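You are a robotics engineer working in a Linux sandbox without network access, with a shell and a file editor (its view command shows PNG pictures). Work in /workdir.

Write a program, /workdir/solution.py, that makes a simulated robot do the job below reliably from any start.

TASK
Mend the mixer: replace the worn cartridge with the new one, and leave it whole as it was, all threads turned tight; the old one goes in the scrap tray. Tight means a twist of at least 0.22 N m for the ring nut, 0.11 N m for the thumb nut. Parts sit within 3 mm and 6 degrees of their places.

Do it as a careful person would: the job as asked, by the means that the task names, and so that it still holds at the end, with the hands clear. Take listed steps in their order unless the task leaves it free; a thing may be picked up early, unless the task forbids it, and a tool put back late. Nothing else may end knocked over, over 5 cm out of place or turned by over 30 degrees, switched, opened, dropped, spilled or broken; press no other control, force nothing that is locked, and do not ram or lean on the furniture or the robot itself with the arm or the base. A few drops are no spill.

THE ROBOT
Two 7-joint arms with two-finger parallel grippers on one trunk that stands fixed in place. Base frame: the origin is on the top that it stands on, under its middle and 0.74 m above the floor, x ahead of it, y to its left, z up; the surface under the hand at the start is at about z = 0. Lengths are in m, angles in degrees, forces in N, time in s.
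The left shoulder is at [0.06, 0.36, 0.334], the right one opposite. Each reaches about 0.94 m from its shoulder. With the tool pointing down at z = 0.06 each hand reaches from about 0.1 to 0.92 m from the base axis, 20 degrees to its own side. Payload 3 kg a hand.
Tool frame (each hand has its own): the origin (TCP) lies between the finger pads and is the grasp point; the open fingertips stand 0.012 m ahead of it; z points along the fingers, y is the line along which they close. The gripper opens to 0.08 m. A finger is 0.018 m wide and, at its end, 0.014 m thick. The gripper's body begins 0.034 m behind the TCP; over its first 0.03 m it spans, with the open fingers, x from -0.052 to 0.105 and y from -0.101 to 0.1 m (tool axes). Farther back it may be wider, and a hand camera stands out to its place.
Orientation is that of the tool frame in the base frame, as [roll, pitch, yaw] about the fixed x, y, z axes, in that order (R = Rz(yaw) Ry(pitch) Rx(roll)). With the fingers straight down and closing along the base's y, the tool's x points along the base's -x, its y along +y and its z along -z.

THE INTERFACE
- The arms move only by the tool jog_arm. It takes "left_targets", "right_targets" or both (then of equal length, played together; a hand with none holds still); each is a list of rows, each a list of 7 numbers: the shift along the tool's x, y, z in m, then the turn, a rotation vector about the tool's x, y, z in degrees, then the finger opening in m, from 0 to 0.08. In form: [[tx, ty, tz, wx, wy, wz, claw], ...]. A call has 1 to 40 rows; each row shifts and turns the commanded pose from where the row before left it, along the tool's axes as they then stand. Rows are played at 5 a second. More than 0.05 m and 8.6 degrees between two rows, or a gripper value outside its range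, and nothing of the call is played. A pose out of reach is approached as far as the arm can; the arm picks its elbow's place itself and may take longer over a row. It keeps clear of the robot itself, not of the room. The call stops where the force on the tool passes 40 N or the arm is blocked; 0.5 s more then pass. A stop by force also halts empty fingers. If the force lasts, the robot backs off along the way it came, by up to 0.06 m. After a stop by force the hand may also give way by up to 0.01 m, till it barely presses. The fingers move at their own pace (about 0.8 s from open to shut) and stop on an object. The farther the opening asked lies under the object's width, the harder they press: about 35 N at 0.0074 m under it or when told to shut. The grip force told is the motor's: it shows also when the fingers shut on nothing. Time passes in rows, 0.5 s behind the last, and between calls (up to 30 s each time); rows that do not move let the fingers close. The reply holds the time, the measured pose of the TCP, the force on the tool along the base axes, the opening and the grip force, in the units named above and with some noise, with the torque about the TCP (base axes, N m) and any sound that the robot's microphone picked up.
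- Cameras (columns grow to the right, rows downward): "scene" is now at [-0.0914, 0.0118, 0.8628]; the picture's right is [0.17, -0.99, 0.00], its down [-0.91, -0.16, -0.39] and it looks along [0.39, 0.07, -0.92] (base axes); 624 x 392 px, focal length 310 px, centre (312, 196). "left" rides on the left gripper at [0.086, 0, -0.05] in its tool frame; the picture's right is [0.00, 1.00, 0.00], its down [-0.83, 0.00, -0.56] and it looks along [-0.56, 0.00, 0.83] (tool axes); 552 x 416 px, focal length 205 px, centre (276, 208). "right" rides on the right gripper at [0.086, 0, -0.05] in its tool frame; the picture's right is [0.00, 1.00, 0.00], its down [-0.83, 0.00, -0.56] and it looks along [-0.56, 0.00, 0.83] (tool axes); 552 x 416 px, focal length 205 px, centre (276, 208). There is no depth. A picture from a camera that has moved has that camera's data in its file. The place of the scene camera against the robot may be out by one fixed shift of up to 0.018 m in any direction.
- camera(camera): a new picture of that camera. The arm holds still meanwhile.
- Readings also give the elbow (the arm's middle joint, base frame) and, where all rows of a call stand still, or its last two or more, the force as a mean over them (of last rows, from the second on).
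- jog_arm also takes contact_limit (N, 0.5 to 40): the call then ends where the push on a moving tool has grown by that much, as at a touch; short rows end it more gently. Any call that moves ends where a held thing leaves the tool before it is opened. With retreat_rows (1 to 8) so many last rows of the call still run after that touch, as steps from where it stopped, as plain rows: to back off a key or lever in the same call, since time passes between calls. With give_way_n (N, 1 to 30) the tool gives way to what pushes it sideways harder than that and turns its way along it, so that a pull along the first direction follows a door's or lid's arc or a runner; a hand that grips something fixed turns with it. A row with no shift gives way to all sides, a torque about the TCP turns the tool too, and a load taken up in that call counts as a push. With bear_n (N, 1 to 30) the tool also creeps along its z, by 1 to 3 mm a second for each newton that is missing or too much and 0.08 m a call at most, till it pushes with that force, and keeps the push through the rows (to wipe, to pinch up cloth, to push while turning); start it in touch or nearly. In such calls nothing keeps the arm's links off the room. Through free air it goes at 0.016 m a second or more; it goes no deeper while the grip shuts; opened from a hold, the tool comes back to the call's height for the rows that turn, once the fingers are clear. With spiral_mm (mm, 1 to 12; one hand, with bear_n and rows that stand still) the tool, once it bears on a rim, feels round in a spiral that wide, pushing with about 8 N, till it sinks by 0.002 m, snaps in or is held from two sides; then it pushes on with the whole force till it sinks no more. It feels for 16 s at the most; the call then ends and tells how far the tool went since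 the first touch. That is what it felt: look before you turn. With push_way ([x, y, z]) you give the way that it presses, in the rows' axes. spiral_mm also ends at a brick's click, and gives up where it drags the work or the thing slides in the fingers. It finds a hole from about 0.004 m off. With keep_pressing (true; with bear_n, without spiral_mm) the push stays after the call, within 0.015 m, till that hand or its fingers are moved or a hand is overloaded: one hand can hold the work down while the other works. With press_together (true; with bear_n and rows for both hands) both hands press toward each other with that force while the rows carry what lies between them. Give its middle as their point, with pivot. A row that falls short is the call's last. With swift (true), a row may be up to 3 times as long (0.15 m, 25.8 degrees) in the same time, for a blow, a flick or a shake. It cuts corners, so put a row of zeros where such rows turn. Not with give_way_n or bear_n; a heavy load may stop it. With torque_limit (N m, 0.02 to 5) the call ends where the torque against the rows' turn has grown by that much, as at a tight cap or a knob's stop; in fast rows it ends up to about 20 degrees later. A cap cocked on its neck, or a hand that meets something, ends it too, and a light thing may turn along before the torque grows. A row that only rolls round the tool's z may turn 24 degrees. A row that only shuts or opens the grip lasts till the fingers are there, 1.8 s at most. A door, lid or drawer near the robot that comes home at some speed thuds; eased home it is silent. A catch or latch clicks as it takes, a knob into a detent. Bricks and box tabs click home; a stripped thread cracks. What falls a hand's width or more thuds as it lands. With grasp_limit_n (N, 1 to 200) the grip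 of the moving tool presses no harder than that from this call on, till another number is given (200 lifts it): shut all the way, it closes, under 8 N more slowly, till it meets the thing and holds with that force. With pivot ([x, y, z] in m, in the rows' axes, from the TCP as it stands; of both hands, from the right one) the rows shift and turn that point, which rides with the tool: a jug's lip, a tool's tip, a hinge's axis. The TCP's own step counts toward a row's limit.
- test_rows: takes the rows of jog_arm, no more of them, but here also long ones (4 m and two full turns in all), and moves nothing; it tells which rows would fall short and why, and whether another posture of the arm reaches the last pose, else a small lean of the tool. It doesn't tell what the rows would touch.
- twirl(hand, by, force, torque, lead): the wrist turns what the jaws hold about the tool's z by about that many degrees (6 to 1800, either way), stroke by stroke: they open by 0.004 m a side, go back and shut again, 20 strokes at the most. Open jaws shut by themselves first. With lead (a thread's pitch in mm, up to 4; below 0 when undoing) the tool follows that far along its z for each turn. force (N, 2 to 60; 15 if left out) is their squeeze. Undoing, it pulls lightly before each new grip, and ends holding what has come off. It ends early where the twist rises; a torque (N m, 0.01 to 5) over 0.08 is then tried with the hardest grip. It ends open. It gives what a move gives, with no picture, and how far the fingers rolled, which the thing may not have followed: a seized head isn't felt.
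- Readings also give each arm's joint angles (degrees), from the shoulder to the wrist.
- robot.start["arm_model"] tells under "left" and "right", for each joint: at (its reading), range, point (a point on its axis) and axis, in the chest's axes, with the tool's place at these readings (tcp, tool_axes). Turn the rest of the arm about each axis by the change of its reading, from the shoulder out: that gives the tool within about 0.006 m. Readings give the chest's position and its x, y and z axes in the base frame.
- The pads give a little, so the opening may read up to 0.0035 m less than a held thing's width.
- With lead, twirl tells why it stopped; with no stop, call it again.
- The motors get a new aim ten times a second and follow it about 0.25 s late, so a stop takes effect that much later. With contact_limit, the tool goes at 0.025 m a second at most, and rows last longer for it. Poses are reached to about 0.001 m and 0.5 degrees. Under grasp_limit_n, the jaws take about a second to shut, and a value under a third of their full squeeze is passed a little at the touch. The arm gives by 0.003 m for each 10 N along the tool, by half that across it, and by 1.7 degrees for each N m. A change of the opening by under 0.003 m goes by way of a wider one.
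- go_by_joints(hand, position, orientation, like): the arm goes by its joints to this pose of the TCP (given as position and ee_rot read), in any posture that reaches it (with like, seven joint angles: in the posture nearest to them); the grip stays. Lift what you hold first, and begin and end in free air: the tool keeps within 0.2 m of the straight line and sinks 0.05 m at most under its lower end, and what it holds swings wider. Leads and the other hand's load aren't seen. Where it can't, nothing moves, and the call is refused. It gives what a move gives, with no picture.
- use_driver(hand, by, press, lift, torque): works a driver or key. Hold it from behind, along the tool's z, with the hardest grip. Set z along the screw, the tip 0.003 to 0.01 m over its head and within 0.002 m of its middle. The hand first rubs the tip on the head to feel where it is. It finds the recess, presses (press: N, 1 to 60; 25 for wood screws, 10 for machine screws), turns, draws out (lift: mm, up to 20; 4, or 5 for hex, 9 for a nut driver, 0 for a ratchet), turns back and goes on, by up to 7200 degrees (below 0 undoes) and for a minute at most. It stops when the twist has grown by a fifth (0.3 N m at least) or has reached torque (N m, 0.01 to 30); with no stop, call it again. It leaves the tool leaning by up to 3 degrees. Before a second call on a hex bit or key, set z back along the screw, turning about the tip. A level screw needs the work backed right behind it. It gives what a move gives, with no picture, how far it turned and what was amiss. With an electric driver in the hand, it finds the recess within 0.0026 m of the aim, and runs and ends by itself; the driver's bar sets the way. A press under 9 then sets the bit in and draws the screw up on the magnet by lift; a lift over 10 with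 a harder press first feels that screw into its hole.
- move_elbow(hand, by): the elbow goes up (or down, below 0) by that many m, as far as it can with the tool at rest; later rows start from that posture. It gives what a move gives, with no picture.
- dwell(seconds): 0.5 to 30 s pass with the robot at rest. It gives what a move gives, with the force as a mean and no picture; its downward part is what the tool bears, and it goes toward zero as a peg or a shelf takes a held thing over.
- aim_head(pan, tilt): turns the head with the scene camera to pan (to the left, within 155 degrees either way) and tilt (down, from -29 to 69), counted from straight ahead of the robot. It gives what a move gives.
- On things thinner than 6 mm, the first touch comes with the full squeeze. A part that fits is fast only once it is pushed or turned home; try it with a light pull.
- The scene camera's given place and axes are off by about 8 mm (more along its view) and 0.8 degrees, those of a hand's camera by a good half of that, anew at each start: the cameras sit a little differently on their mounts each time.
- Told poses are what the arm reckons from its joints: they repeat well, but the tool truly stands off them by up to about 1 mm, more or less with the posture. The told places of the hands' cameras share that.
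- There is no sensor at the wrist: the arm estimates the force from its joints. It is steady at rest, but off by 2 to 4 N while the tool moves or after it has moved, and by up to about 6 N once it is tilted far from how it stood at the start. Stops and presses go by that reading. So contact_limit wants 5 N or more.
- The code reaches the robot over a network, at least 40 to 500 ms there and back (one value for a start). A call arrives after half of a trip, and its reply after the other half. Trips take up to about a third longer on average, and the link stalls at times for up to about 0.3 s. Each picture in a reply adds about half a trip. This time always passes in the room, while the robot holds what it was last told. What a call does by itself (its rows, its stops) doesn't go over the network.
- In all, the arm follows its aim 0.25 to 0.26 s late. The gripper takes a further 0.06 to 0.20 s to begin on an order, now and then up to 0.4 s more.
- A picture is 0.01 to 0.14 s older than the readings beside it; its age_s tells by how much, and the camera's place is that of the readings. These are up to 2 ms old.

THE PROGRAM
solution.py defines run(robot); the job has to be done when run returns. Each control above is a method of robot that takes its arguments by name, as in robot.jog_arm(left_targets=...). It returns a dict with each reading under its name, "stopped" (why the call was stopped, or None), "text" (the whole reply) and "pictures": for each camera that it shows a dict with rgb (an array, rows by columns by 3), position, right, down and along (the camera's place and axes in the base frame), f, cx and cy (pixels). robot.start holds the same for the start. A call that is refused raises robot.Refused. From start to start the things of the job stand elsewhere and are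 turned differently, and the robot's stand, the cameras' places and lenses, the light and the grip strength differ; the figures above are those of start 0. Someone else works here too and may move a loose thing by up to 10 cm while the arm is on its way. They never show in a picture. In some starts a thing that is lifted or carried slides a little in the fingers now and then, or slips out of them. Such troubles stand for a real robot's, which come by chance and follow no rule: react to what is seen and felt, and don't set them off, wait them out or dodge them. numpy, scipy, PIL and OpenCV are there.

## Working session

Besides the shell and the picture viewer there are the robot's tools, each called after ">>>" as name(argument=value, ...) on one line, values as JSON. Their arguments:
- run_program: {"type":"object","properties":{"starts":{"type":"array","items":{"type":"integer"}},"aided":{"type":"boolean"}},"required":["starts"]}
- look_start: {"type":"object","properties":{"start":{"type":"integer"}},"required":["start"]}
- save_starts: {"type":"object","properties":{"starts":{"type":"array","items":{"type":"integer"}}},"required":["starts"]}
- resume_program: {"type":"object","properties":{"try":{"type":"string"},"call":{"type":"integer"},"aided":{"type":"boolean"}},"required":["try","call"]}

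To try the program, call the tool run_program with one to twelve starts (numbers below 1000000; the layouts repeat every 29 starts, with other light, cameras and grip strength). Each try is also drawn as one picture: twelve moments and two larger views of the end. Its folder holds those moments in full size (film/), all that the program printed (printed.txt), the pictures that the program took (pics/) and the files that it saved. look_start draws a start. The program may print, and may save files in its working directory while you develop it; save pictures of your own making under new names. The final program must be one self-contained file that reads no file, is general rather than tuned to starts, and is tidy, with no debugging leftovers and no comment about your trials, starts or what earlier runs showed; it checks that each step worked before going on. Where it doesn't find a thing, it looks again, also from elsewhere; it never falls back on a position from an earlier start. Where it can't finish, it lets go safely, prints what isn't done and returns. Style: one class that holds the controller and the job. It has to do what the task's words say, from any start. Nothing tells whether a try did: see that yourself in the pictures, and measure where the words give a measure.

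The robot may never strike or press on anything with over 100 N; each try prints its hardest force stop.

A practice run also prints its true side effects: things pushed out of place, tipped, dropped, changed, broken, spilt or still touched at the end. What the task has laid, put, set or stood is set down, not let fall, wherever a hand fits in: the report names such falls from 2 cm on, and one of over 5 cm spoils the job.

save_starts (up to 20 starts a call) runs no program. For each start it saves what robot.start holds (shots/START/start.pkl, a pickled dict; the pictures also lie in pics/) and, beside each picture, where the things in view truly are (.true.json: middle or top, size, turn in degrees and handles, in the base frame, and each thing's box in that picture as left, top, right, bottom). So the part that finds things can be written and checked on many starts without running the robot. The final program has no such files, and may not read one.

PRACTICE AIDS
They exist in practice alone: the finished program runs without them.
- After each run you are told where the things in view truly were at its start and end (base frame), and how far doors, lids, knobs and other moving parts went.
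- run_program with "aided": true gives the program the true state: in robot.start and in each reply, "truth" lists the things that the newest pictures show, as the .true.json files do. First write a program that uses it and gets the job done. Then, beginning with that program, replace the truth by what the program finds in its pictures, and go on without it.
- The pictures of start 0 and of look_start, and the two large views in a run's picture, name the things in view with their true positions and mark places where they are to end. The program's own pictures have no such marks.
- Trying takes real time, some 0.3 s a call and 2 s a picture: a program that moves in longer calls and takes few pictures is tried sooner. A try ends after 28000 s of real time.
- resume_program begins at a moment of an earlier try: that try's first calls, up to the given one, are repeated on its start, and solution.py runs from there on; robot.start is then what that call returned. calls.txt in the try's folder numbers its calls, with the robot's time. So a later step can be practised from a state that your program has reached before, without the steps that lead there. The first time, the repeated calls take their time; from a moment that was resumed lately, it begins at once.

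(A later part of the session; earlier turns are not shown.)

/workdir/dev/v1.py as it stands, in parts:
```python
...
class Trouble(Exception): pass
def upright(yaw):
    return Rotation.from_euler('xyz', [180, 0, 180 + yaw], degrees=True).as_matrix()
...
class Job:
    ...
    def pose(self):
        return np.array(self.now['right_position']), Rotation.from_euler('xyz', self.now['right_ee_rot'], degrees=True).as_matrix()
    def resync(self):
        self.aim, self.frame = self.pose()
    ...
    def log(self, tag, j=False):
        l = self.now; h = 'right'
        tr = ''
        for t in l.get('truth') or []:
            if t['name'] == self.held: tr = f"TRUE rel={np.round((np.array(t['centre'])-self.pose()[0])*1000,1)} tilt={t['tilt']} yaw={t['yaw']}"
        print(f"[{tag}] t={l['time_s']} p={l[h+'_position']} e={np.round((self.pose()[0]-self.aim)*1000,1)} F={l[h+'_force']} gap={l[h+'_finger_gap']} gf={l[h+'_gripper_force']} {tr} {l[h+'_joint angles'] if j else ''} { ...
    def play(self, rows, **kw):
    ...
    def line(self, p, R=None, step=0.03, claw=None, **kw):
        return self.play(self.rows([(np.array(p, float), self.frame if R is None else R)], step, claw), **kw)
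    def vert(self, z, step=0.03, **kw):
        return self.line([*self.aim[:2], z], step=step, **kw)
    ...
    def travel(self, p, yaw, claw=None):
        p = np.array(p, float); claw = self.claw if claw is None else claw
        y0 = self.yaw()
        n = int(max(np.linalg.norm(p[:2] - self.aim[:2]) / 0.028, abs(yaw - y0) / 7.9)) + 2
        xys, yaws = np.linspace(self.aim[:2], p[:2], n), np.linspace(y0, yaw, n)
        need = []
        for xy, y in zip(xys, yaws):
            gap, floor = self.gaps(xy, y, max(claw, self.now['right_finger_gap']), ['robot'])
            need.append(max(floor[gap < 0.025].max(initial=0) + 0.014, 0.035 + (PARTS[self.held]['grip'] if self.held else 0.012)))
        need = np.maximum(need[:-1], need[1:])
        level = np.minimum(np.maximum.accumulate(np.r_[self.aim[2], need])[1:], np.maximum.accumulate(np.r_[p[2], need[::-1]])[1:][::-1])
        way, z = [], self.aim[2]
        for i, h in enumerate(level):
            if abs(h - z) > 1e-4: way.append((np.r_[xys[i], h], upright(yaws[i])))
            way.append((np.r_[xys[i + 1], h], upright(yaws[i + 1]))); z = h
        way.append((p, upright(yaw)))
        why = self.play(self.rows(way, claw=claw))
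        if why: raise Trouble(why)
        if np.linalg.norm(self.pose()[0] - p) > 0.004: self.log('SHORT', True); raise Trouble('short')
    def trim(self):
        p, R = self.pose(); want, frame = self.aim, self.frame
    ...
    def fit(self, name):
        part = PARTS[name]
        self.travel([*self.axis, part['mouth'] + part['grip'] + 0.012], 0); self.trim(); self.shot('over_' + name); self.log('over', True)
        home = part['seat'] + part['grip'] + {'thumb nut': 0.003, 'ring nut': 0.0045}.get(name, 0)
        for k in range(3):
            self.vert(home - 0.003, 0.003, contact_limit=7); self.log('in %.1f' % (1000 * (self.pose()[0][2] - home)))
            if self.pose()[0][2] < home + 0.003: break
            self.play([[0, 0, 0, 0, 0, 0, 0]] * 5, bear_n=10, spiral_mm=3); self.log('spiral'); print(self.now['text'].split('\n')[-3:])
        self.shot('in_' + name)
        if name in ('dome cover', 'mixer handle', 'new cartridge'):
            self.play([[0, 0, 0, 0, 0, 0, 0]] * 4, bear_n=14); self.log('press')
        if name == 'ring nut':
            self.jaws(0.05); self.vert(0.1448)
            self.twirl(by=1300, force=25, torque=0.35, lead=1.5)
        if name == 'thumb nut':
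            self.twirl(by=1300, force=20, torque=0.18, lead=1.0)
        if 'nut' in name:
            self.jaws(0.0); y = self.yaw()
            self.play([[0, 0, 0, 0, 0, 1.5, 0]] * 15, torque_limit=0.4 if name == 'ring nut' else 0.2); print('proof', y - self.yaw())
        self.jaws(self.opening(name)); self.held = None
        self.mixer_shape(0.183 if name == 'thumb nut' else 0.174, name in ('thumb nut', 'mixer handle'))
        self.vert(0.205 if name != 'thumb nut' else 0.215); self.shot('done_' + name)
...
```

>>> run_program(starts=[1,8,3,25], aided=true)

```text
start 1: the program ran to its end; ended at 387 s after 149 calls; force stops 0; side effects: none; picture: runs/022_start1/film.png
truly, at the start (base frame, m): new cartridge middle [0.315, 0.185, 0.04], turned 5.0 degrees; dome cover middle [0.372, 0.08, 0.123], turned -90.0 degrees; mixer handle middle [0.339, 0.08, 0.156], turned -90.0 degrees; thumb nut middle [0.372, 0.08, 0.174], turned -90.0 degrees; scrap top [0.407, -0.203, 0.004], turned 179.0 degrees; leaflet middle [0.538, 0.189, 0.133], turned -83.0 degrees; scrap tray middle [0.407, -0.203, 0.014], turned 179.0 degrees
truly, at the end (base frame, m): new cartridge middle [0.372, 0.08, 0.134], turned 134.0 degrees; ring nut middle [0.221, -0.059, 0.012], turned 88.0 degrees; dome cover middle [0.56, -0.299, 0.018], turned -90.0 degrees; mixer handle middle [0.127, 0.121, 0.013], turned -90.0 degrees; thumb nut middle [0.28, -0.1, 0.009], turned 90.0 degrees; worn cartridge middle [0.407, -0.202, 0.044], turned -90.0 degrees; scrap top [0.407, -0.203, 0.004], turned 179.0 degrees; scrap tray middle [0.407, -0.203, 0.014], turned 179.0 degrees; leaflet middle [0.538, 0.189, 0.133], turned -83.0 degrees
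opped in row 5 (right hand): it sank and bears again, or is held from two sides; the commanded pose is now the measured one
[spiral] t=373.6 p=[0.3721, 0.0786, 0.15] e=[0. 0. 0.] F=[-0.4, 1.4, -1.3] gap=0.0072 gf=32.2 TRUE rel=[ -0.1   0.4 -16. ] tilt=2 yaw=134.0   stopped in row 5 (right hand): it sank and bears again, or is held from two sides; the commanded pose is now the measured one
['chest axes: [[1.0, 0.0, 0.0], [0.0, 1.0, 0.0], [0.0, 0.0, 1.0]]', 'head pan, tilt: [6.2, 59.2]', 'stopped in row 5 (right hand): it sank and bears again, or is held from two sides; the commanded pose is now the measured one']
[in -0.1] t=374.9 p=[0.3722, 0.0789, 0.1499] e=[0.1 0.3 0. ] F=[-0.4, 0.2, -1.0] gap=0.0072 gf=32.9 TRUE rel=[  0.8   0.1 -15.9] tilt=1 yaw=134.0   stopped in row 2 (right hand): the force on the tool changed by as much as was asked; the commanded pose now lies on the row's line, as far along as t
[press] t=376.4 p=[0.3723, 0.0794, 0.1497] e=[0. 0. 0.] F=[-2.2, -0.3, 13.4] gap=0.0072 gf=32.9 TRUE rel=[  0.7  -0.4 -16.7] tilt=1 yaw=134.0   
pick ring nut [ 0.221 -0.059] 10 0.027945730817524942
[SHORT] t=382.1 p=[0.2209, -0.0596, 0.1953] e=[-0.1 -0.6 -4.7] F=[0.7, -0.4, -0.4] gap=0.0612 gf=0.2  [-1.0, -52.7, 69.9, 160.2, 57.8, 61.7, 10.5]  
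TROUBLE short
[{'name': 'new cartridge', 'centre': [0.372, 0.08, 0.134], 'size': [0.025, 0.025, 0.079], 'yaw': 134.0, 'tilt': 0, 'foot_top_z': [0.094, 0.173]}, {'name': 'ring nut', 'centre': [0.221, -0.059, 0.012], 'size': [0.041, 0.041, 0.024], 'yaw': 88.0, 'tilt': 0, 'foot_top_z': [0.0, 0.025]}, {'name': 'dome cover', 'centre': [0.56, -0.299, 0.018], 'size': [0.048, 0.048, 0.036], 'yaw': -90.0, 'tilt': 0, 'foot_top_z': [0.0, 0.036]}, {'name': 'mixer handle', 'centre': [0.127, 0.121, 0.013], 'size': [0.043, 0.109, 0.026], 'yaw': -90.0, 'tilt': 0, 'foot_top_z': [0.0, 0.026]}, {'name': 'thumb nut', 'centre': [0.28, -0.1, 0.009], 'size': [0.025, 0.025, 0.017], 'yaw': 90.0, 'tilt': 0, 'foot_top_z': [0.0, 0.017]}, {'name': 'worn cartridge', 'centre': [0.407, -0.202, 0.044], 'size': [0.025, 0.025, 0.079], 'yaw': -90.0, 'tilt': 0, 'foot_top_z': [0.004, 0.083]}, {'name': 'scrap', 'top': [0.407, -0.203, 0.004], 'size': [0.124, 0.144], 'yaw': 179.0}, {'name': 'scrap tray', 'centre': [0.407, -0.203, 0.014], 'size': [0.13, 0.15, 0.028], 'yaw': 179.0, 'tilt': 0, 'foot_top_z': [0.0, 0.028]}, {'name': 'leaflet', 'centre': [0.538, 0.189, 0.133], 'size': [0.42, 0.193, 0.265], 'yaw': -83.0, 'tilt': 0, 'foot_top_z': [0.0, 0.265]}]

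start 8: the program ran to its end; ended at 437 s after 146 calls; force stops 0; side effects: none; picture: runs/022_start8/film.png
truly, at the start (base frame, m): new cartridge middle [0.474, 0.044, 0.04], turned 83.0 degrees; dome cover middle [0.372, 0.08, 0.123], turned -90.0 degrees; mixer handle middle [0.339, 0.08, 0.156], turned -90.0 degrees; thumb nut middle [0.372, 0.08, 0.174], turned -90.0 degrees; scrap top [0.176, -0.147, 0.004], turned -83.0 degrees; leaflet middle [0.641, 0.091, 0.133], turned -96.0 degrees
truly, at the end (base frame, m): new cartridge middle [0.372, 0.08, 0.134], turned 64.0 degrees; ring nut middle [0.322, 0.261, 0.012], turned 90.0 degrees; dome cover middle [0.16, 0.14, 0.018], turned -90.0 degrees; mixer handle middle [0.387, -0.221, 0.013], turned -90.0 degrees; thumb nut middle [0.421, -0.1, 0.009], turned 91.0 degrees; worn cartridge middle [0.185, -0.13, 0.044], turned -89.0 degrees; scrap top [0.176, -0.147, 0.004], turned -83.0 degrees; leaflet middle [0.641, 0.091, 0.133], turned -96.0 degrees
171.5, 6.9, 30.9, 56.6]  
[put] t=392.6 p=[0.1908, -0.1204, 0.0609] e=[0.5 0.3 0. ] F=[0.6, 0.3, 1.7] gap=0.0071 gf=42.4 TRUE rel=[ -1.8  -2.6 -15.9] tilt=11 yaw=-89.0   stopped in row 8 (right hand): the force on the tool changed by as much as was asked; the commanded pose now lies on the row's line, as far along as t
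   parked (array([ 0.185, -0.13 ]), 1.0, 0) [ 0.1903 -0.1207]
pick new cartridge [0.474 0.044] 20 0.01535915494248429
[grab new cartridge] t=410.0 p=[0.4744, 0.044, 0.056] e=[ 0.4  0.  -0. ] F=[0.8, -0.7, 3.2] gap=0.0071 gf=42.9 TRUE rel=[ -0.4   0.  -16. ] tilt=0 yaw=83.0   
[lifted] t=412.0 p=[0.4739, 0.0443, 0.0965] e=[-0.1  0.3  0.5] F=[1.2, 1.1, -2.4] gap=0.0071 gf=42.7 TRUE rel=[  0.1  -0.3 -16.5] tilt=0 yaw=83.0   
[over] t=415.5 p=[0.372, 0.0797, 0.1854] e=[ 0.  -0.3  0.4] F=[1.2, 0.3, 1.8] gap=0.0071 gf=42.6 TRUE rel=[  0.    0.3 -16.4] tilt=0 yaw=64.0 [42.5, 10.6, 12.2, 129.0, -3.3, 40.6, 56.9]  
[in -0.1] t=420.1 p=[0.3725, 0.08, 0.1499] e=[ 0.5 -0.   0. ] F=[-0.9, -0.1, 0.2] gap=0.0071 gf=43.5 TRUE rel=[  0.5   0.  -15.9] tilt=0 yaw=64.0   stopped in row 13 (right hand): the force on the tool changed by as much as was asked; the commanded pose now lies on the row's line, as far along as 
[press] t=422.6 p=[0.3726, 0.0807, 0.1498] e=[0. 0. 0.] F=[-3.9, -5.4, 15.4] gap=0.0071 gf=42.9 TRUE rel=[  0.4  -0.7 -16.8] tilt=0 yaw=64.0   
pick ring nut [0.322 0.261] 0 0.03
[SHORT] t=430.3 p=[0.3212, 0.2608, 0.1932] e=[-0.8 -0.2 -6.8] F=[-0.4, 0.3, 1.4] gap=0.061 gf=0.1  [54.5, 30.9, 14.7, 97.1, -9.4, 53.2, 72.7]  
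TROUBLE short
[{'name': 'new cartridge', 'centre': [0.372, 0.08, 0.134], 'size': [0.025, 0.025, 0.079], 'yaw': 64.0, 'tilt': 0, 'foot_top_z': [0.094, 0.173]}, {'name': 'ring nut', 'centre': [0.322, 0.261, 0.012], 'size': [0.041, 0.041, 0.024], 'yaw': 90.0, 'tilt': 0, 'foot_top_z': [0.0, 0.025]}, {'name': 'dome cover', 'centre': [0.16, 0.14, 0.018], 'size': [0.048, 0.048, 0.036], 'yaw': -90.0, 'tilt': 0, 'foot_top_z': [0.0, 0.036]}, {'name': 'mixer handle', 'centre': [0.387, -0.221, 0.013], 'size': [0.043, 0.109, 0.026], 'yaw': -90.0, 'tilt': 0, 'foot_top_z': [0.0, 0.026]}, {'name': 'thumb nut', 'centre': [0.421, -0.1, 0.009], 'size': [0.025, 0.025, 0.017], 'yaw': 91.0, 'tilt': 0, 'foot_top_z': [0.0, 0.017]}, {'name': 'scrap', 'top': [0.176, -0.147, 0.004], 'size': [0.124, 0.144], 'yaw': -83.0}, {'name': 'leaflet', 'centre': [0.641, 0.091, 0.133], 'size': [0.42, 0.193, 0.265], 'yaw': -96.0, 'tilt': 0, 'foot_top_z': [0.0, 0.265]}]

start 3: the program ran to its end; ended at 427 s after 149 calls; force stops 0; side effects: none; picture: runs/022_start3/film.png
truly, at the start (base frame, m): new cartridge middle [0.423, 0.04, 0.04], turned -84.0 degrees; dome cover middle [0.322, 0.18, 0.123], turned -90.0 degrees; mixer handle middle [0.289, 0.18, 0.156], turned -90.0 degrees; thumb nut middle [0.322, 0.18, 0.174], turned -90.0 degrees; scrap top [0.345, -0.16, 0.004], turned -65.0 degrees; leaflet middle [0.553, 0.307, 0.133], turned -102.0 degrees
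truly, at the end (base frame, m): new cartridge middle [0.322, 0.18, 0.134], turned -114.0 degrees; ring nut middle [0.441, -0.319, 0.012], turned 88.0 degrees; dome cover middle [0.541, -0.198, 0.018], turned -90.0 degrees; mixer handle middle [0.588, -0.101, 0.013], turned -85.0 degrees; thumb nut middle [0.239, 0.0, 0.009], turned 91.0 degrees; worn cartridge middle [0.345, -0.161, 0.044], turned -90.0 degrees; scrap top [0.345, -0.16, 0.004], turned -65.0 degrees; scrap tray middle [0.345, -0.16, 0.014], turned -65.0 degrees
w=-90.0   stopped in row 9 (right hand): the force on the tool changed by as much as was asked; the commanded pose now lies on the row's line, as far along as t
   parked (array([ 0.345, -0.161]), 0.0, 0) [ 0.345 -0.16 ]
pick new cartridge [0.423 0.04 ] 30 0.0187571979223748
[grab new cartridge] t=399.0 p=[0.4231, 0.0398, 0.0563] e=[ 0.1 -0.2  0.3] F=[0.4, -1.7, -0.6] gap=0.0072 gf=45.0 TRUE rel=[ -1.1   0.2 -16.3] tilt=0 yaw=-84.0   
[lifted] t=400.7 p=[0.4231, 0.0394, 0.0971] e=[ 0.1 -0.6  1.1] F=[1.0, -0.2, -1.6] gap=0.0072 gf=45.2 TRUE rel=[ -1.1   0.6 -17.1] tilt=0 yaw=-84.0   
[over] t=405.7 p=[0.322, 0.1806, 0.1854] e=[0.  0.6 0.4] F=[1.6, -0.1, -0.2] gap=0.0072 gf=44.7 TRUE rel=[ -1.   -0.6 -16.4] tilt=0 yaw=-114.0 [44.5, 20.5, 20.5, 115.5, -10.0, 45.5, 71.1]  
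[in 0.1] t=409.8 p=[0.3223, 0.1801, 0.1501] e=[0.3 0.1 0. ] F=[1.1, 0.2, 0.3] gap=0.0072 gf=44.6 TRUE rel=[ -1.3  -0.1 -16.1] tilt=0 yaw=-114.0   stopped in row 13 (right hand): the force on the tool changed by as much as was asked; the commanded pose now lies on the row's line, as far along as 
[press] t=411.9 p=[0.3226, 0.1806, 0.15] e=[0. 0. 0.] F=[0.2, -4.8, 14.5] gap=0.0072 gf=45.0 TRUE rel=[ -0.6   0.4 -17. ] tilt=0 yaw=-114.0   
pick ring nut [ 0.441 -0.319] 0 0.03
[SHORT] t=420.8 p=[0.442, -0.3197, 0.1936] e=[ 1.  -0.7 -6.4] F=[0.2, 0.3, -1.4] gap=0.0611 gf=0.1  [12.5, -14.3, -7.0, 157.7, -2.8, 36.8, 8.1]  
TROUBLE short
[{'name': 'new cartridge', 'centre': [0.322, 0.18, 0.134], 'size': [0.025, 0.025, 0.079], 'yaw': -114.0, 'tilt': 0, 'foot_top_z': [0.094, 0.173]}, {'name': 'ring nut', 'centre': [0.441, -0.319, 0.012], 'size': [0.041, 0.041, 0.024], 'yaw': 88.0, 'tilt': 0, 'foot_top_z': [0.0, 0.025]}, {'name': 'dome cover', 'centre': [0.541, -0.198, 0.018], 'size': [0.048, 0.048, 0.036], 'yaw': -90.0, 'tilt': 0, 'foot_top_z': [0.0, 0.036]}, {'name': 'mixer handle', 'centre': [0.588, -0.101, 0.013], 'size': [0.043, 0.109, 0.026], 'yaw': -85.0, 'tilt': 0, 'foot_top_z': [0.0, 0.026]}, {'name': 'thumb nut', 'centre': [0.239, 0.0, 0.009], 'size': [0.025, 0.025, 0.017], 'yaw': 91.0, 'tilt': 0, 'foot_top_z': [0.0, 0.017]}, {'name': 'worn cartridge', 'centre': [0.345, -0.161, 0.044], 'size': [0.025, 0.025, 0.079], 'yaw': -90.0, 'tilt': 0, 'foot_top_z': [0.004, 0.083]}, {'name': 'scrap', 'top': [0.345, -0.16, 0.004], 'size': [0.124, 0.144], 'yaw': -65.0}, {'name': 'scrap tray', 'centre': [0.345, -0.16, 0.014], 'size': [0.13, 0.15, 0.028], 'yaw': -65.0, 'tilt': 0, 'foot_top_z': [0.0, 0.028]}]

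start 25: the program ran to its end; ended at 450 s after 149 calls; force stops 0; side effects: none; picture: runs/022_start25/film.png
truly, at the start (base frame, m): new cartridge middle [0.355, 0.268, 0.04], turned -151.0 degrees; dome cover middle [0.272, 0.23, 0.123], turned -90.0 degrees; mixer handle middle [0.239, 0.23, 0.156], turned -90.0 degrees; thumb nut middle [0.272, 0.23, 0.174], turned -90.0 degrees; scrap top [0.242, 0.018, 0.004], turned -119.0 degrees; leaflet middle [0.529, 0.222, 0.133], turned -98.0 degrees
truly, at the end (base frame, m): new cartridge middle [0.272, 0.23, 0.134], turned -19.0 degrees; ring nut middle [0.322, -0.14, 0.012], turned 90.0 degrees; dome cover middle [0.399, -0.28, 0.018], turned -99.0 degrees; mixer handle middle [0.488, -0.159, 0.013], turned -90.0 degrees; thumb nut middle [0.38, -0.14, 0.009], turned 99.0 degrees; worn cartridge middle [0.242, 0.018, 0.044], turned -90.0 degrees; scrap top [0.242, 0.018, 0.004], turned -119.0 degrees; scrap tray middle [0.242, 0.018, 0.014], turned -119.0 degrees; leaflet middle [0.529, 0.222, 0.133], turned -98.0 degrees
e, as far along as t
   parked (array([0.242, 0.018]), 0.0, 0) [0.242 0.018]
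pick new cartridge [0.355 0.268] 230 0.009475931713393115
[grab new cartridge] t=416.8 p=[0.3544, 0.2685, 0.056] e=[-0.6  0.5  0. ] F=[-1.5, -0.3, -0.4] gap=0.007 gf=43.9 TRUE rel=[ -0.4   0.5 -16. ] tilt=0 yaw=-149.0   
[lifted] t=418.6 p=[0.3547, 0.268, 0.0967] e=[-0.3  0.   0.7] F=[-0.5, -0.9, -1.6] gap=0.007 gf=44.2 TRUE rel=[ -0.7   0.  -16.7] tilt=0 yaw=-149.0   
[over] t=428.7 p=[0.272, 0.2298, 0.1843] e=[ 0.  -0.2 -0.7] F=[-1.1, -0.8, -1.2] gap=0.007 gf=43.8 TRUE rel=[ -1.    0.2 -16.3] tilt=0 yaw=-19.0 [52.9, 24.5, 18.7, 109.2, -10.5, 47.9, 77.4]  
[in -0.1] t=432.9 p=[0.2721, 0.2298, 0.1499] e=[ 0.1 -0.2  0. ] F=[-1.7, -0.1, 0.0] gap=0.007 gf=44.0 TRUE rel=[ -0.1   0.2 -15.9] tilt=0 yaw=-19.0   stopped in row 13 (right hand): the force on the tool changed by as much as was asked; the commanded pose now lies on the row's line, as far along as 
[press] t=435.2 p=[0.2725, 0.2303, 0.15] e=[0. 0. 0.] F=[-1.9, -3.0, 12.8] gap=0.007 gf=44.1 TRUE rel=[ -0.5   0.7 -17. ] tilt=0 yaw=-19.0   
pick ring nut [ 0.322 -0.14 ] 0 0.03
[SHORT] t=443.1 p=[0.3215, -0.1402, 0.1946] e=[-0.5 -0.2 -5.4] F=[-2.5, 0.2, -0.2] gap=0.061 gf=0.0  [34.5, -22.4, 6.4, 165.0, 3.7, 37.6, 37.7]  
TROUBLE short
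[{'name': 'new cartridge', 'centre': [0.272, 0.23, 0.134], 'size': [0.025, 0.025, 0.079], 'yaw': -19.0, 'tilt': 0, 'foot_top_z': [0.094, 0.173]}, {'name': 'ring nut', 'centre': [0.322, -0.14, 0.012], 'size': [0.041, 0.041, 0.024], 'yaw': 90.0, 'tilt': 0, 'foot_top_z': [0.0, 0.025]}, {'name': 'dome cover', 'centre': [0.399, -0.28, 0.018], 'size': [0.048, 0.048, 0.036], 'yaw': -99.0, 'tilt': 0, 'foot_top_z': [0.0, 0.036]}, {'name': 'mixer handle', 'centre': [0.488, -0.159, 0.013], 'size': [0.043, 0.109, 0.026], 'yaw': -90.0, 'tilt': 0, 'foot_top_z': [0.0, 0.026]}, {'name': 'thumb nut', 'centre': [0.38, -0.14, 0.009], 'size': [0.025, 0.025, 0.017], 'yaw': 99.0, 'tilt': 0, 'foot_top_z': [0.0, 0.017]}, {'name': 'worn cartridge', 'centre': [0.242, 0.018, 0.044], 'size': [0.025, 0.025, 0.079], 'yaw': -90.0, 'tilt': 0, 'foot_top_z': [0.004, 0.083]}, {'name': 'scrap', 'top': [0.242, 0.018, 0.004], 'size': [0.124, 0.144], 'yaw': -119.0}, {'name': 'scrap tray', 'centre': [0.242, 0.018, 0.014], 'size': [0.13, 0.15, 0.028], 'yaw': -119.0, 'tilt': 0, 'foot_top_z': [0.0, 0.028]}, {'name': 'leaflet', 'centre': [0.529, 0.222, 0.133], 'size': [0.42, 0.193, 0.265], 'yaw': -98.0, 'tilt': 0, 'foot_top_z': [0.0, 0.265]}]
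```

```bash
cd /workdir; cut -c1-235 runs/022_start1/printed.txt | head -70; ls runs/022_start1
```

```text
[9.2, -41.2, -28.0, 123.1, -18.0, 94.4, -13.9] [-0.0859, 0.4229, 0.62]
['stopped', 'text', 'taken', 'truth', 'pictures']
[grab thumb nut] t=31.7 p=[0.3717, 0.0799, 0.1799] e=[-0.3 -0.1  0.4] F=[0.1, 1.5, -0.5] gap=0.0241 gf=33.0 TRUE rel=[ 0.3  0.1 -5.9] tilt=0 yaw=-90.0   
[twirl -971.0 7] t=104.0 p=[0.3719, 0.0802, 0.182] e=[0. 0. 0.] F=[-1.0, -0.6, -0.5] gap=0.0382 gf=0.0 TRUE rel=[ 0.1 -0.2 -6. ] tilt=0 yaw=160.0 [13.5, 14.5, 41.4, 128.5, -15.4, 41.6, -184.7]  
[twirl -210.0 2] t=120.7 p=[0.3723, 0.0794, 0.1879] e=[0. 0. 0.] F=[0.4, -1.4, 0.1] gap=0.0242 gf=33.0 TRUE rel=[-0.3  0.6 -5.9] tilt=1 yaw=10.0 [-0.9, 18.2, 56.2, 128.1, -23.3, 43.8, -209.2]  it has come off its thread and is still he
[pull] t=123.1 p=[0.372, 0.0798, 0.196] e=[-0.3  0.4  0.1] F=[-0.5, -1.8, 0.1] gap=0.0242 gf=33.3 TRUE rel=[ 0.   0.2 -5. ] tilt=1 yaw=10.0   
[lifted] t=123.8 p=[0.3719, 0.0797, 0.2038] e=[-0.4  0.3  0.3] F=[-0.6, -1.0, -0.4] gap=0.0242 gf=32.9 TRUE rel=[ 0.1  0.3 -5.8] tilt=1 yaw=10.0   
park thumb nut (np.float64(0.030914061588164315), array([ 0.28, -0.1 ]), np.float64(0.03900000000000001))
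[over spot] t=134.3 p=[0.2804, -0.1, 0.0595] e=[ 0.4 -0.  -0. ] F=[-0.7, 1.5, -0.3] gap=0.0242 gf=32.8 TRUE rel=[-0.4  0.  -5.5] tilt=1 yaw=90.0 [21.9, 8.3, 21.8, 164.5, -23.3, 8.5, 66.3]  
[put] t=137.8 p=[0.2802, -0.1003, 0.0141] e=[ 0.2 -0.3  0. ] F=[1.2, -0.9, 0.4] gap=0.0242 gf=33.1 TRUE rel=[-0.2  0.3 -5.1] tilt=0 yaw=90.0   stopped in row 9 (right hand): the force on the tool changed by as much as was asked; the co
   parked (array([ 0.28, -0.1 ]), 180.0, 0) [ 0.28 -0.1 ]
[grab mixer handle] t=161.2 p=[0.3723, 0.0799, 0.1578] e=[ 0.3 -0.1  0.3] F=[0.6, -0.9, -0.6] gap=0.0427 gf=33.1 TRUE rel=[-33.3   0.1  -1.8] tilt=0 yaw=-90.0   
[pull] t=163.6 p=[0.3722, 0.0802, 0.1658] e=[0.2 0.2 0.3] F=[1.0, 0.2, -1.7] gap=0.0427 gf=33.7 TRUE rel=[-33.2  -0.2  -1.8] tilt=0 yaw=-90.0  pop 
[lifted] t=165.0 p=[0.3723, 0.0802, 0.2037] e=[0.3 0.2 0.2] F=[0.6, -0.5, -1.1] gap=0.0427 gf=32.3 TRUE rel=[-33.3  -0.2  -1.7] tilt=0 yaw=-90.0   
park mixer handle (np.float64(0.019170376601496435), array([0.16, 0.12]), np.float64(0.029))
[over spot] t=168.8 p=[0.1599, 0.121, 0.0596] e=[-0.1  1.   0.1] F=[-0.6, 0.4, -0.5] gap=0.0427 gf=33.5 TRUE rel=[-33.9   0.   -1.6] tilt=0 yaw=-90.0 [41.4, 26.3, 32.3, 136.3, -34.0, 25.0, 102.5]  
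[put] t=172.2 p=[0.1601, 0.1207, 0.0148] e=[0.1 0.7 0. ] F=[-0.2, 0.4, 0.1] gap=0.0427 gf=33.4 TRUE rel=[-34.1   0.3  -1.8] tilt=0 yaw=-90.0   stopped in row 9 (right hand): the force on the tool changed by as much as was asked; the co
   parked (array([0.16 , 0.121]), 0.0, 0) [0.16 0.12]
[grab dome cover] t=183.3 p=[0.3725, 0.0799, 0.1411] e=[ 0.5 -0.1  0.6] F=[-0.4, -0.7, 1.2] gap=0.0466 gf=33.1 TRUE rel=[ -0.5   0.1 -18.1] tilt=0 yaw=-90.0   
[pull] t=185.8 p=[0.3722, 0.0797, 0.1486] e=[ 0.2 -0.3  0.1] F=[0.7, 0.2, -2.8] gap=0.0466 gf=33.0 TRUE rel=[ -0.2   0.3 -17.6] tilt=0 yaw=-90.0  pop 
[lifted] t=188.0 p=[0.3716, 0.0794, 0.2241] e=[-0.4 -0.6 -0.4] F=[-0.9, 0.0, -1.5] gap=0.0466 gf=32.9 TRUE rel=[ -0.6  -0.4 -18.1] tilt=0 yaw=-90.0   
park dome cover (np.float64(0.021041509501137787), array([ 0.56, -0.3 ]), np.float64(0.038))
[over spot] t=193.8 p=[0.5602, -0.2999, 0.0792] e=[ 0.2  0.1 -1.3] F=[0.5, 0.3, -1.1] gap=0.0466 gf=32.9 TRUE rel=[ -0.2  -0.1 -18.2] tilt=0 yaw=-90.0 [-12.3, 20.8, 17.3, 136.1, -14.4, 24.4, 17.1]  
[put] t=197.0 p=[0.5606, -0.2992, 0.0362] e=[0.6 0.8 0. ] F=[-0.5, -0.1, -0.1] gap=0.0466 gf=33.0 TRUE rel=[ -0.6   0.2 -18.2] tilt=0 yaw=-90.0   stopped in row 7 (right hand): the force on the tool changed by as much as was asked; the
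   parked (array([ 0.56 , -0.299]), 0.0, 0) [ 0.56 -0.3 ]
[grab ring nut] t=208.9 p=[0.3728, 0.0801, 0.1405] e=[0.8 0.1 0.3] F=[-0.3, -0.8, 1.1] gap=0.0393 gf=33.2 TRUE rel=[ -0.8  -0.1 -20.5] tilt=0 yaw=-90.0   
[twirl -840.0 6] t=273.6 p=[0.372, 0.0801, 0.1439] e=[0. 0. 0.] F=[-1.0, -0.4, -0.8] gap=0.0603 gf=0.1 TRUE rel=[  0.   -0.1 -20.9] tilt=0 yaw=29.0 [10.1, 21.5, 44.0, 128.5, -23.9, 38.4, -49.2]  
[twirl -340.0 3] t=296.6 p=[0.3718, 0.0804, 0.1466] e=[0. 0. 0.] F=[0.6, 1.0, -1.4] gap=0.0398 gf=32.5 TRUE rel=[  0.2  -0.4 -16.6] tilt=0 yaw=10.0 [-12.1, 38.5, 68.0, 126.0, -49.5, 49.6, -193.3]  it has come off its thread and is stil
[pull] t=299.0 p=[0.3721, 0.0802, 0.1553] e=[ 0.3 -0.2  0.7] F=[1.3, 0.3, -1.6] gap=0.0398 gf=32.7 TRUE rel=[ -0.1  -0.2 -17.3] tilt=0 yaw=10.0   
[lifted] t=301.0 p=[0.3715, 0.0799, 0.2173] e=[-0.3 -0.5  0.3] F=[2.0, 1.1, -1.4] gap=0.0398 gf=33.1 TRUE rel=[  0.5  -0.9 -17.3] tilt=0 yaw=10.0   
park ring nut (np.float64(0.016911038401292815), array([ 0.22, -0.06]), np.float64(0.025177016867270082))
[over spot] t=311.6 p=[0.2202, -0.0596, 0.0734] e=[0.2 0.4 0.4] F=[0.8, -0.7, -0.2] gap=0.0398 gf=33.3 TRUE rel=[  0.8   0.6 -16.4] tilt=0 yaw=88.0 [-37.6, -16.8, 113.1, 161.8, 54.6, 19.0, 23.5]  
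[put] t=314.9 p=[0.2204, -0.0599, 0.0291] e=[0.4 0.1 0. ] F=[0.2, 0.1, -0.5] gap=0.0398 gf=33.0 TRUE rel=[  0.6  -0.1 -17.1] tilt=0 yaw=88.0   stopped in row 8 (right hand): the force on the tool changed by as much as was asked; the co
   parked (array([ 0.221, -0.059]), 178.0, 0) [ 0.22 -0.06]
[grab worn cartridge] t=324.3 p=[0.3725, 0.08, 0.1497] e=[ 0.5  0.  -0.3] F=[0.1, -0.4, 0.2] gap=0.0073 gf=33.0 TRUE rel=[ -0.5   0.  -15.7] tilt=0 yaw=-90.0   
[pull] t=326.8 p=[0.3723, 0.0799, 0.1579] e=[ 0.3 -0.1 -0.1] F=[-0.1, 0.7, -0.8] gap=0.0073 gf=33.3 TRUE rel=[ -0.3   0.1 -15.9] tilt=0 yaw=-90.0   
[lifted] t=328.1 p=[0.3722, 0.0796, 0.1888] e=[ 0.2 -0.4 -0.2] F=[0.2, -1.1, -0.6] gap=0.0073 gf=33.2 TRUE rel=[ -0.2   0.4 -16.8] tilt=0 yaw=-90.0   
[over spot] t=332.2 p=[0.4074, -0.2032, 0.1053] e=[ 0.4 -0.2  0.3] F=[-0.3, 0.9, -1.9] gap=0.0073 gf=32.6 TRUE rel=[ -0.4   0.2 -16.3] tilt=0 yaw=-90.0 [-69.8, -12.5, 101.4, 158.0, 33.4, 22.8, 0.8]  
[put] t=335.7 p=[0.4071, -0.2025, 0.06] e=[0.1 0.5 0. ] F=[1.1, 0.3, 0.7] gap=0.0073 gf=33.0 TRUE rel=[ -0.1   0.5 -16. ] tilt=0 yaw=-90.0   stopped in row 9 (right hand): the force on the tool changed by as much as was asked; the comm
   parked (array([ 0.407, -0.202]), 0.0, 0) [ 0.407 -0.203]
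pick new cartridge [0.315 0.185] 240 0.004293632220053923
[grab new cartridge] t=352.3 p=[0.3153, 0.1851, 0.0562] e=[0.3 0.1 0.2] F=[0.3, -0.2, -0.3] gap=0.0072 gf=33.3 TRUE rel=[ -0.3  -0.1 -16.2] tilt=0 yaw=6.0   
[lifted] t=353.4 p=[0.3143, 0.1852, 0.0957] e=[-0.7  0.2 -0.3] F=[0.3, 1.3, -0.8] gap=0.0072 gf=33.2 TRUE rel=[ -0.3  -0.2 -16.7] tilt=0 yaw=6.0   
[over] t=362.5 p=[0.3725, 0.0798, 0.185] e=[ 0.5 -0.2 -0. ] F=[0.8, -0.4, 0.0] gap=0.0072 gf=32.9 TRUE rel=[  0.5   0.2 -17. ] tilt=0 yaw=126.0 [-50.2, -47.8, 99.3, 124.6, 56.6, 61.2, 17.6]  
[in 20.3] t=364.6 p=[0.3719, 0.0798, 0.1703] e=[-0.1 -0.2  0. ] F=[1.3, 1.2, -1.1] gap=0.0072 gf=33.3 TRUE rel=[  0.1   0.2 -16.3] tilt=0 yaw=126.0   stopped in row 7 (right hand): the force on the tool changed by as much as was asked;
[STOP] t=373.6 p=[0.3721, 0.0786, 0.15] e=[0. 0. 0.] F=[-0.4, 1.4, -1.3] gap=0.0072 gf=32.2 TRUE rel=[ -0.1   0.4 -16. ] tilt=2 yaw=134.0 [-53.3, -48.5, 104.6, 125.4, 60.3, 57.3, 15.3]  stopped in row 5 (right hand): it sank and bears 
stopped in row 5 (right hand): it sank and bears again, or is held from two sides; the commanded pose is now the measured one
[spiral] t=373.6 p=[0.3721, 0.0786, 0.15] e=[0. 0. 0.] F=[-0.4, 1.4, -1.3] gap=0.0072 gf=32.2 TRUE rel=[ -0.1   0.4 -16. ] tilt=2 yaw=134.0   stopped in row 5 (right hand): it sank and bears again, or is held from two sides; the comman
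['chest axes: [[1.0, 0.0, 0.0], [0.0, 1.0, 0.0], [0.0, 0.0, 1.0]]', 'head pan, tilt: [6.2, 59.2]', 'stopped in row 5 (right hand): it sank and bears again, or is held from two sides; the commanded pose is now the measured one']
[in -0.1] t=374.9 p=[0.3722, 0.0789, 0.1499] e=[0.1 0.3 0. ] F=[-0.4, 0.2, -1.0] gap=0.0072 gf=32.9 TRUE rel=[  0.8   0.1 -15.9] tilt=1 yaw=134.0   stopped in row 2 (right hand): the force on the tool changed by as much as was asked; t
[press] t=376.4 p=[0.3723, 0.0794, 0.1497] e=[0. 0. 0.] F=[-2.2, -0.3, 13.4] gap=0.0072 gf=32.9 TRUE rel=[  0.7  -0.4 -16.7] tilt=1 yaw=134.0   
pick ring nut [ 0.221 -0.059] 10 0.027945730817524942
[SHORT] t=382.1 p=[0.2209, -0.0596, 0.1953] e=[-0.1 -0.6 -4.7] F=[0.7, -0.4, -0.4] gap=0.0612 gf=0.2  [-1.0, -52.7, 69.9, 160.2, 57.8, 61.7, 10.5]  
TROUBLE short
[{'name': 'new cartridge', 'centre': [0.372, 0.08, 0.134], 'size': [0.025, 0.025, 0.079], 'yaw': 134.0, 'tilt': 0, 'foot_top_z': [0.094, 0.173]}, {'name': 'ring nut', 'centre': [0.221, -0.059, 0.012], 'size': [0.041, 0.041, 0.024], 'ya
calls.txt
film
film.png
pics
printed.txt
solution.py
v001_over1.pkl
v002_over2.pkl
v003_over3.pkl
v004_cal180.pkl
v005_cal180.pkl
v006_cal90.pkl
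v007_cal0.pkl
v008_cal0.pkl
v009_on_thumbnut.pkl
v010_grip_thumbnut.pkl
v011_off_thumbnut.pkl
v012_down_thumbnut.pkl
v013_left_thumbnut.pkl
v014_calb0.pkl
v015_calb90.pkl
v016_calb180.pkl
v017_on_mixerhandle.pkl
v018_grip_mixerhandle.pkl
v019_off_mixerhandle.pkl
v020_down_mixerhandle.pkl
v021_left_mixerhandle.pkl
v022_on_domecover.pkl
v023_grip_domecover.pkl
v024_off_domecover.pkl
v025_down_domecover.pkl
v026_left_domecover.pkl
v027_on_ringnut.pkl
v028_grip_ringnut.pkl
v029_off_ringnut.pkl
v030_down_ringnut.pkl
v031_left_ringnut.pkl
v032_on_worncartridge.pkl
v033_grip_worncartridge.pkl
v034_off_worncartridge.pkl
v035_down_worncartridge.pkl
v036_left_worncartridge.pkl
v037_far_newcartridge.pkl
v038_near_newcartridge.pkl
v039_grip2_newcartridge.pkl
v040_up_newcartridge.pkl
v041_over_newcartridge.pkl
v042_in_newcartridge.pkl
v043_done_newcartridge.pkl
v044_trouble.pkl
v045_trouble_scene.pkl
```

```bash
cd /workdir && python3 - <<'E'
s=open('dev/v1.py').read()
s=s.replace("""        if np.linalg.norm(self.pose()[0] - p) > 0.004: self.log('SHORT', True); raise Trouble('short')
""","""        if np.linalg.norm(self.pose()[0] - p) > 0.003:
            self.log('SHORT', True); self.resync(); self.line(p, upright(yaw))
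        if np.linalg.norm(self.pose()[0] - p) > 0.004: self.log('SHORT2', True); raise Trouble('short')
""")
s=s.replace("""            self.play([[0, 0, 0, 0, 0, 0, 0]] * 4, bear_n=14); self.log('press')
""","""            self.vert(self.aim[2] - 0.004, 0.002); self.log('press'); self.vert(self.aim[2] + 0.004)
""")
s=s.replace("; print(self.now['text'].split('\\n')[-3:])","")
s=s.replace("""{(l['stopped'] or '')[:150]}")""","""{(l['stopped'] or '').replace('stopped in row','row').replace(' (right hand)','').replace('the force on the tool changed by as much as was asked','TOUCH').split(';')[0][:150]}")""")
open('dev/v1.py','w').write(s)
E
cp dev/v1.py solution.py
```

```text
(no output)
```

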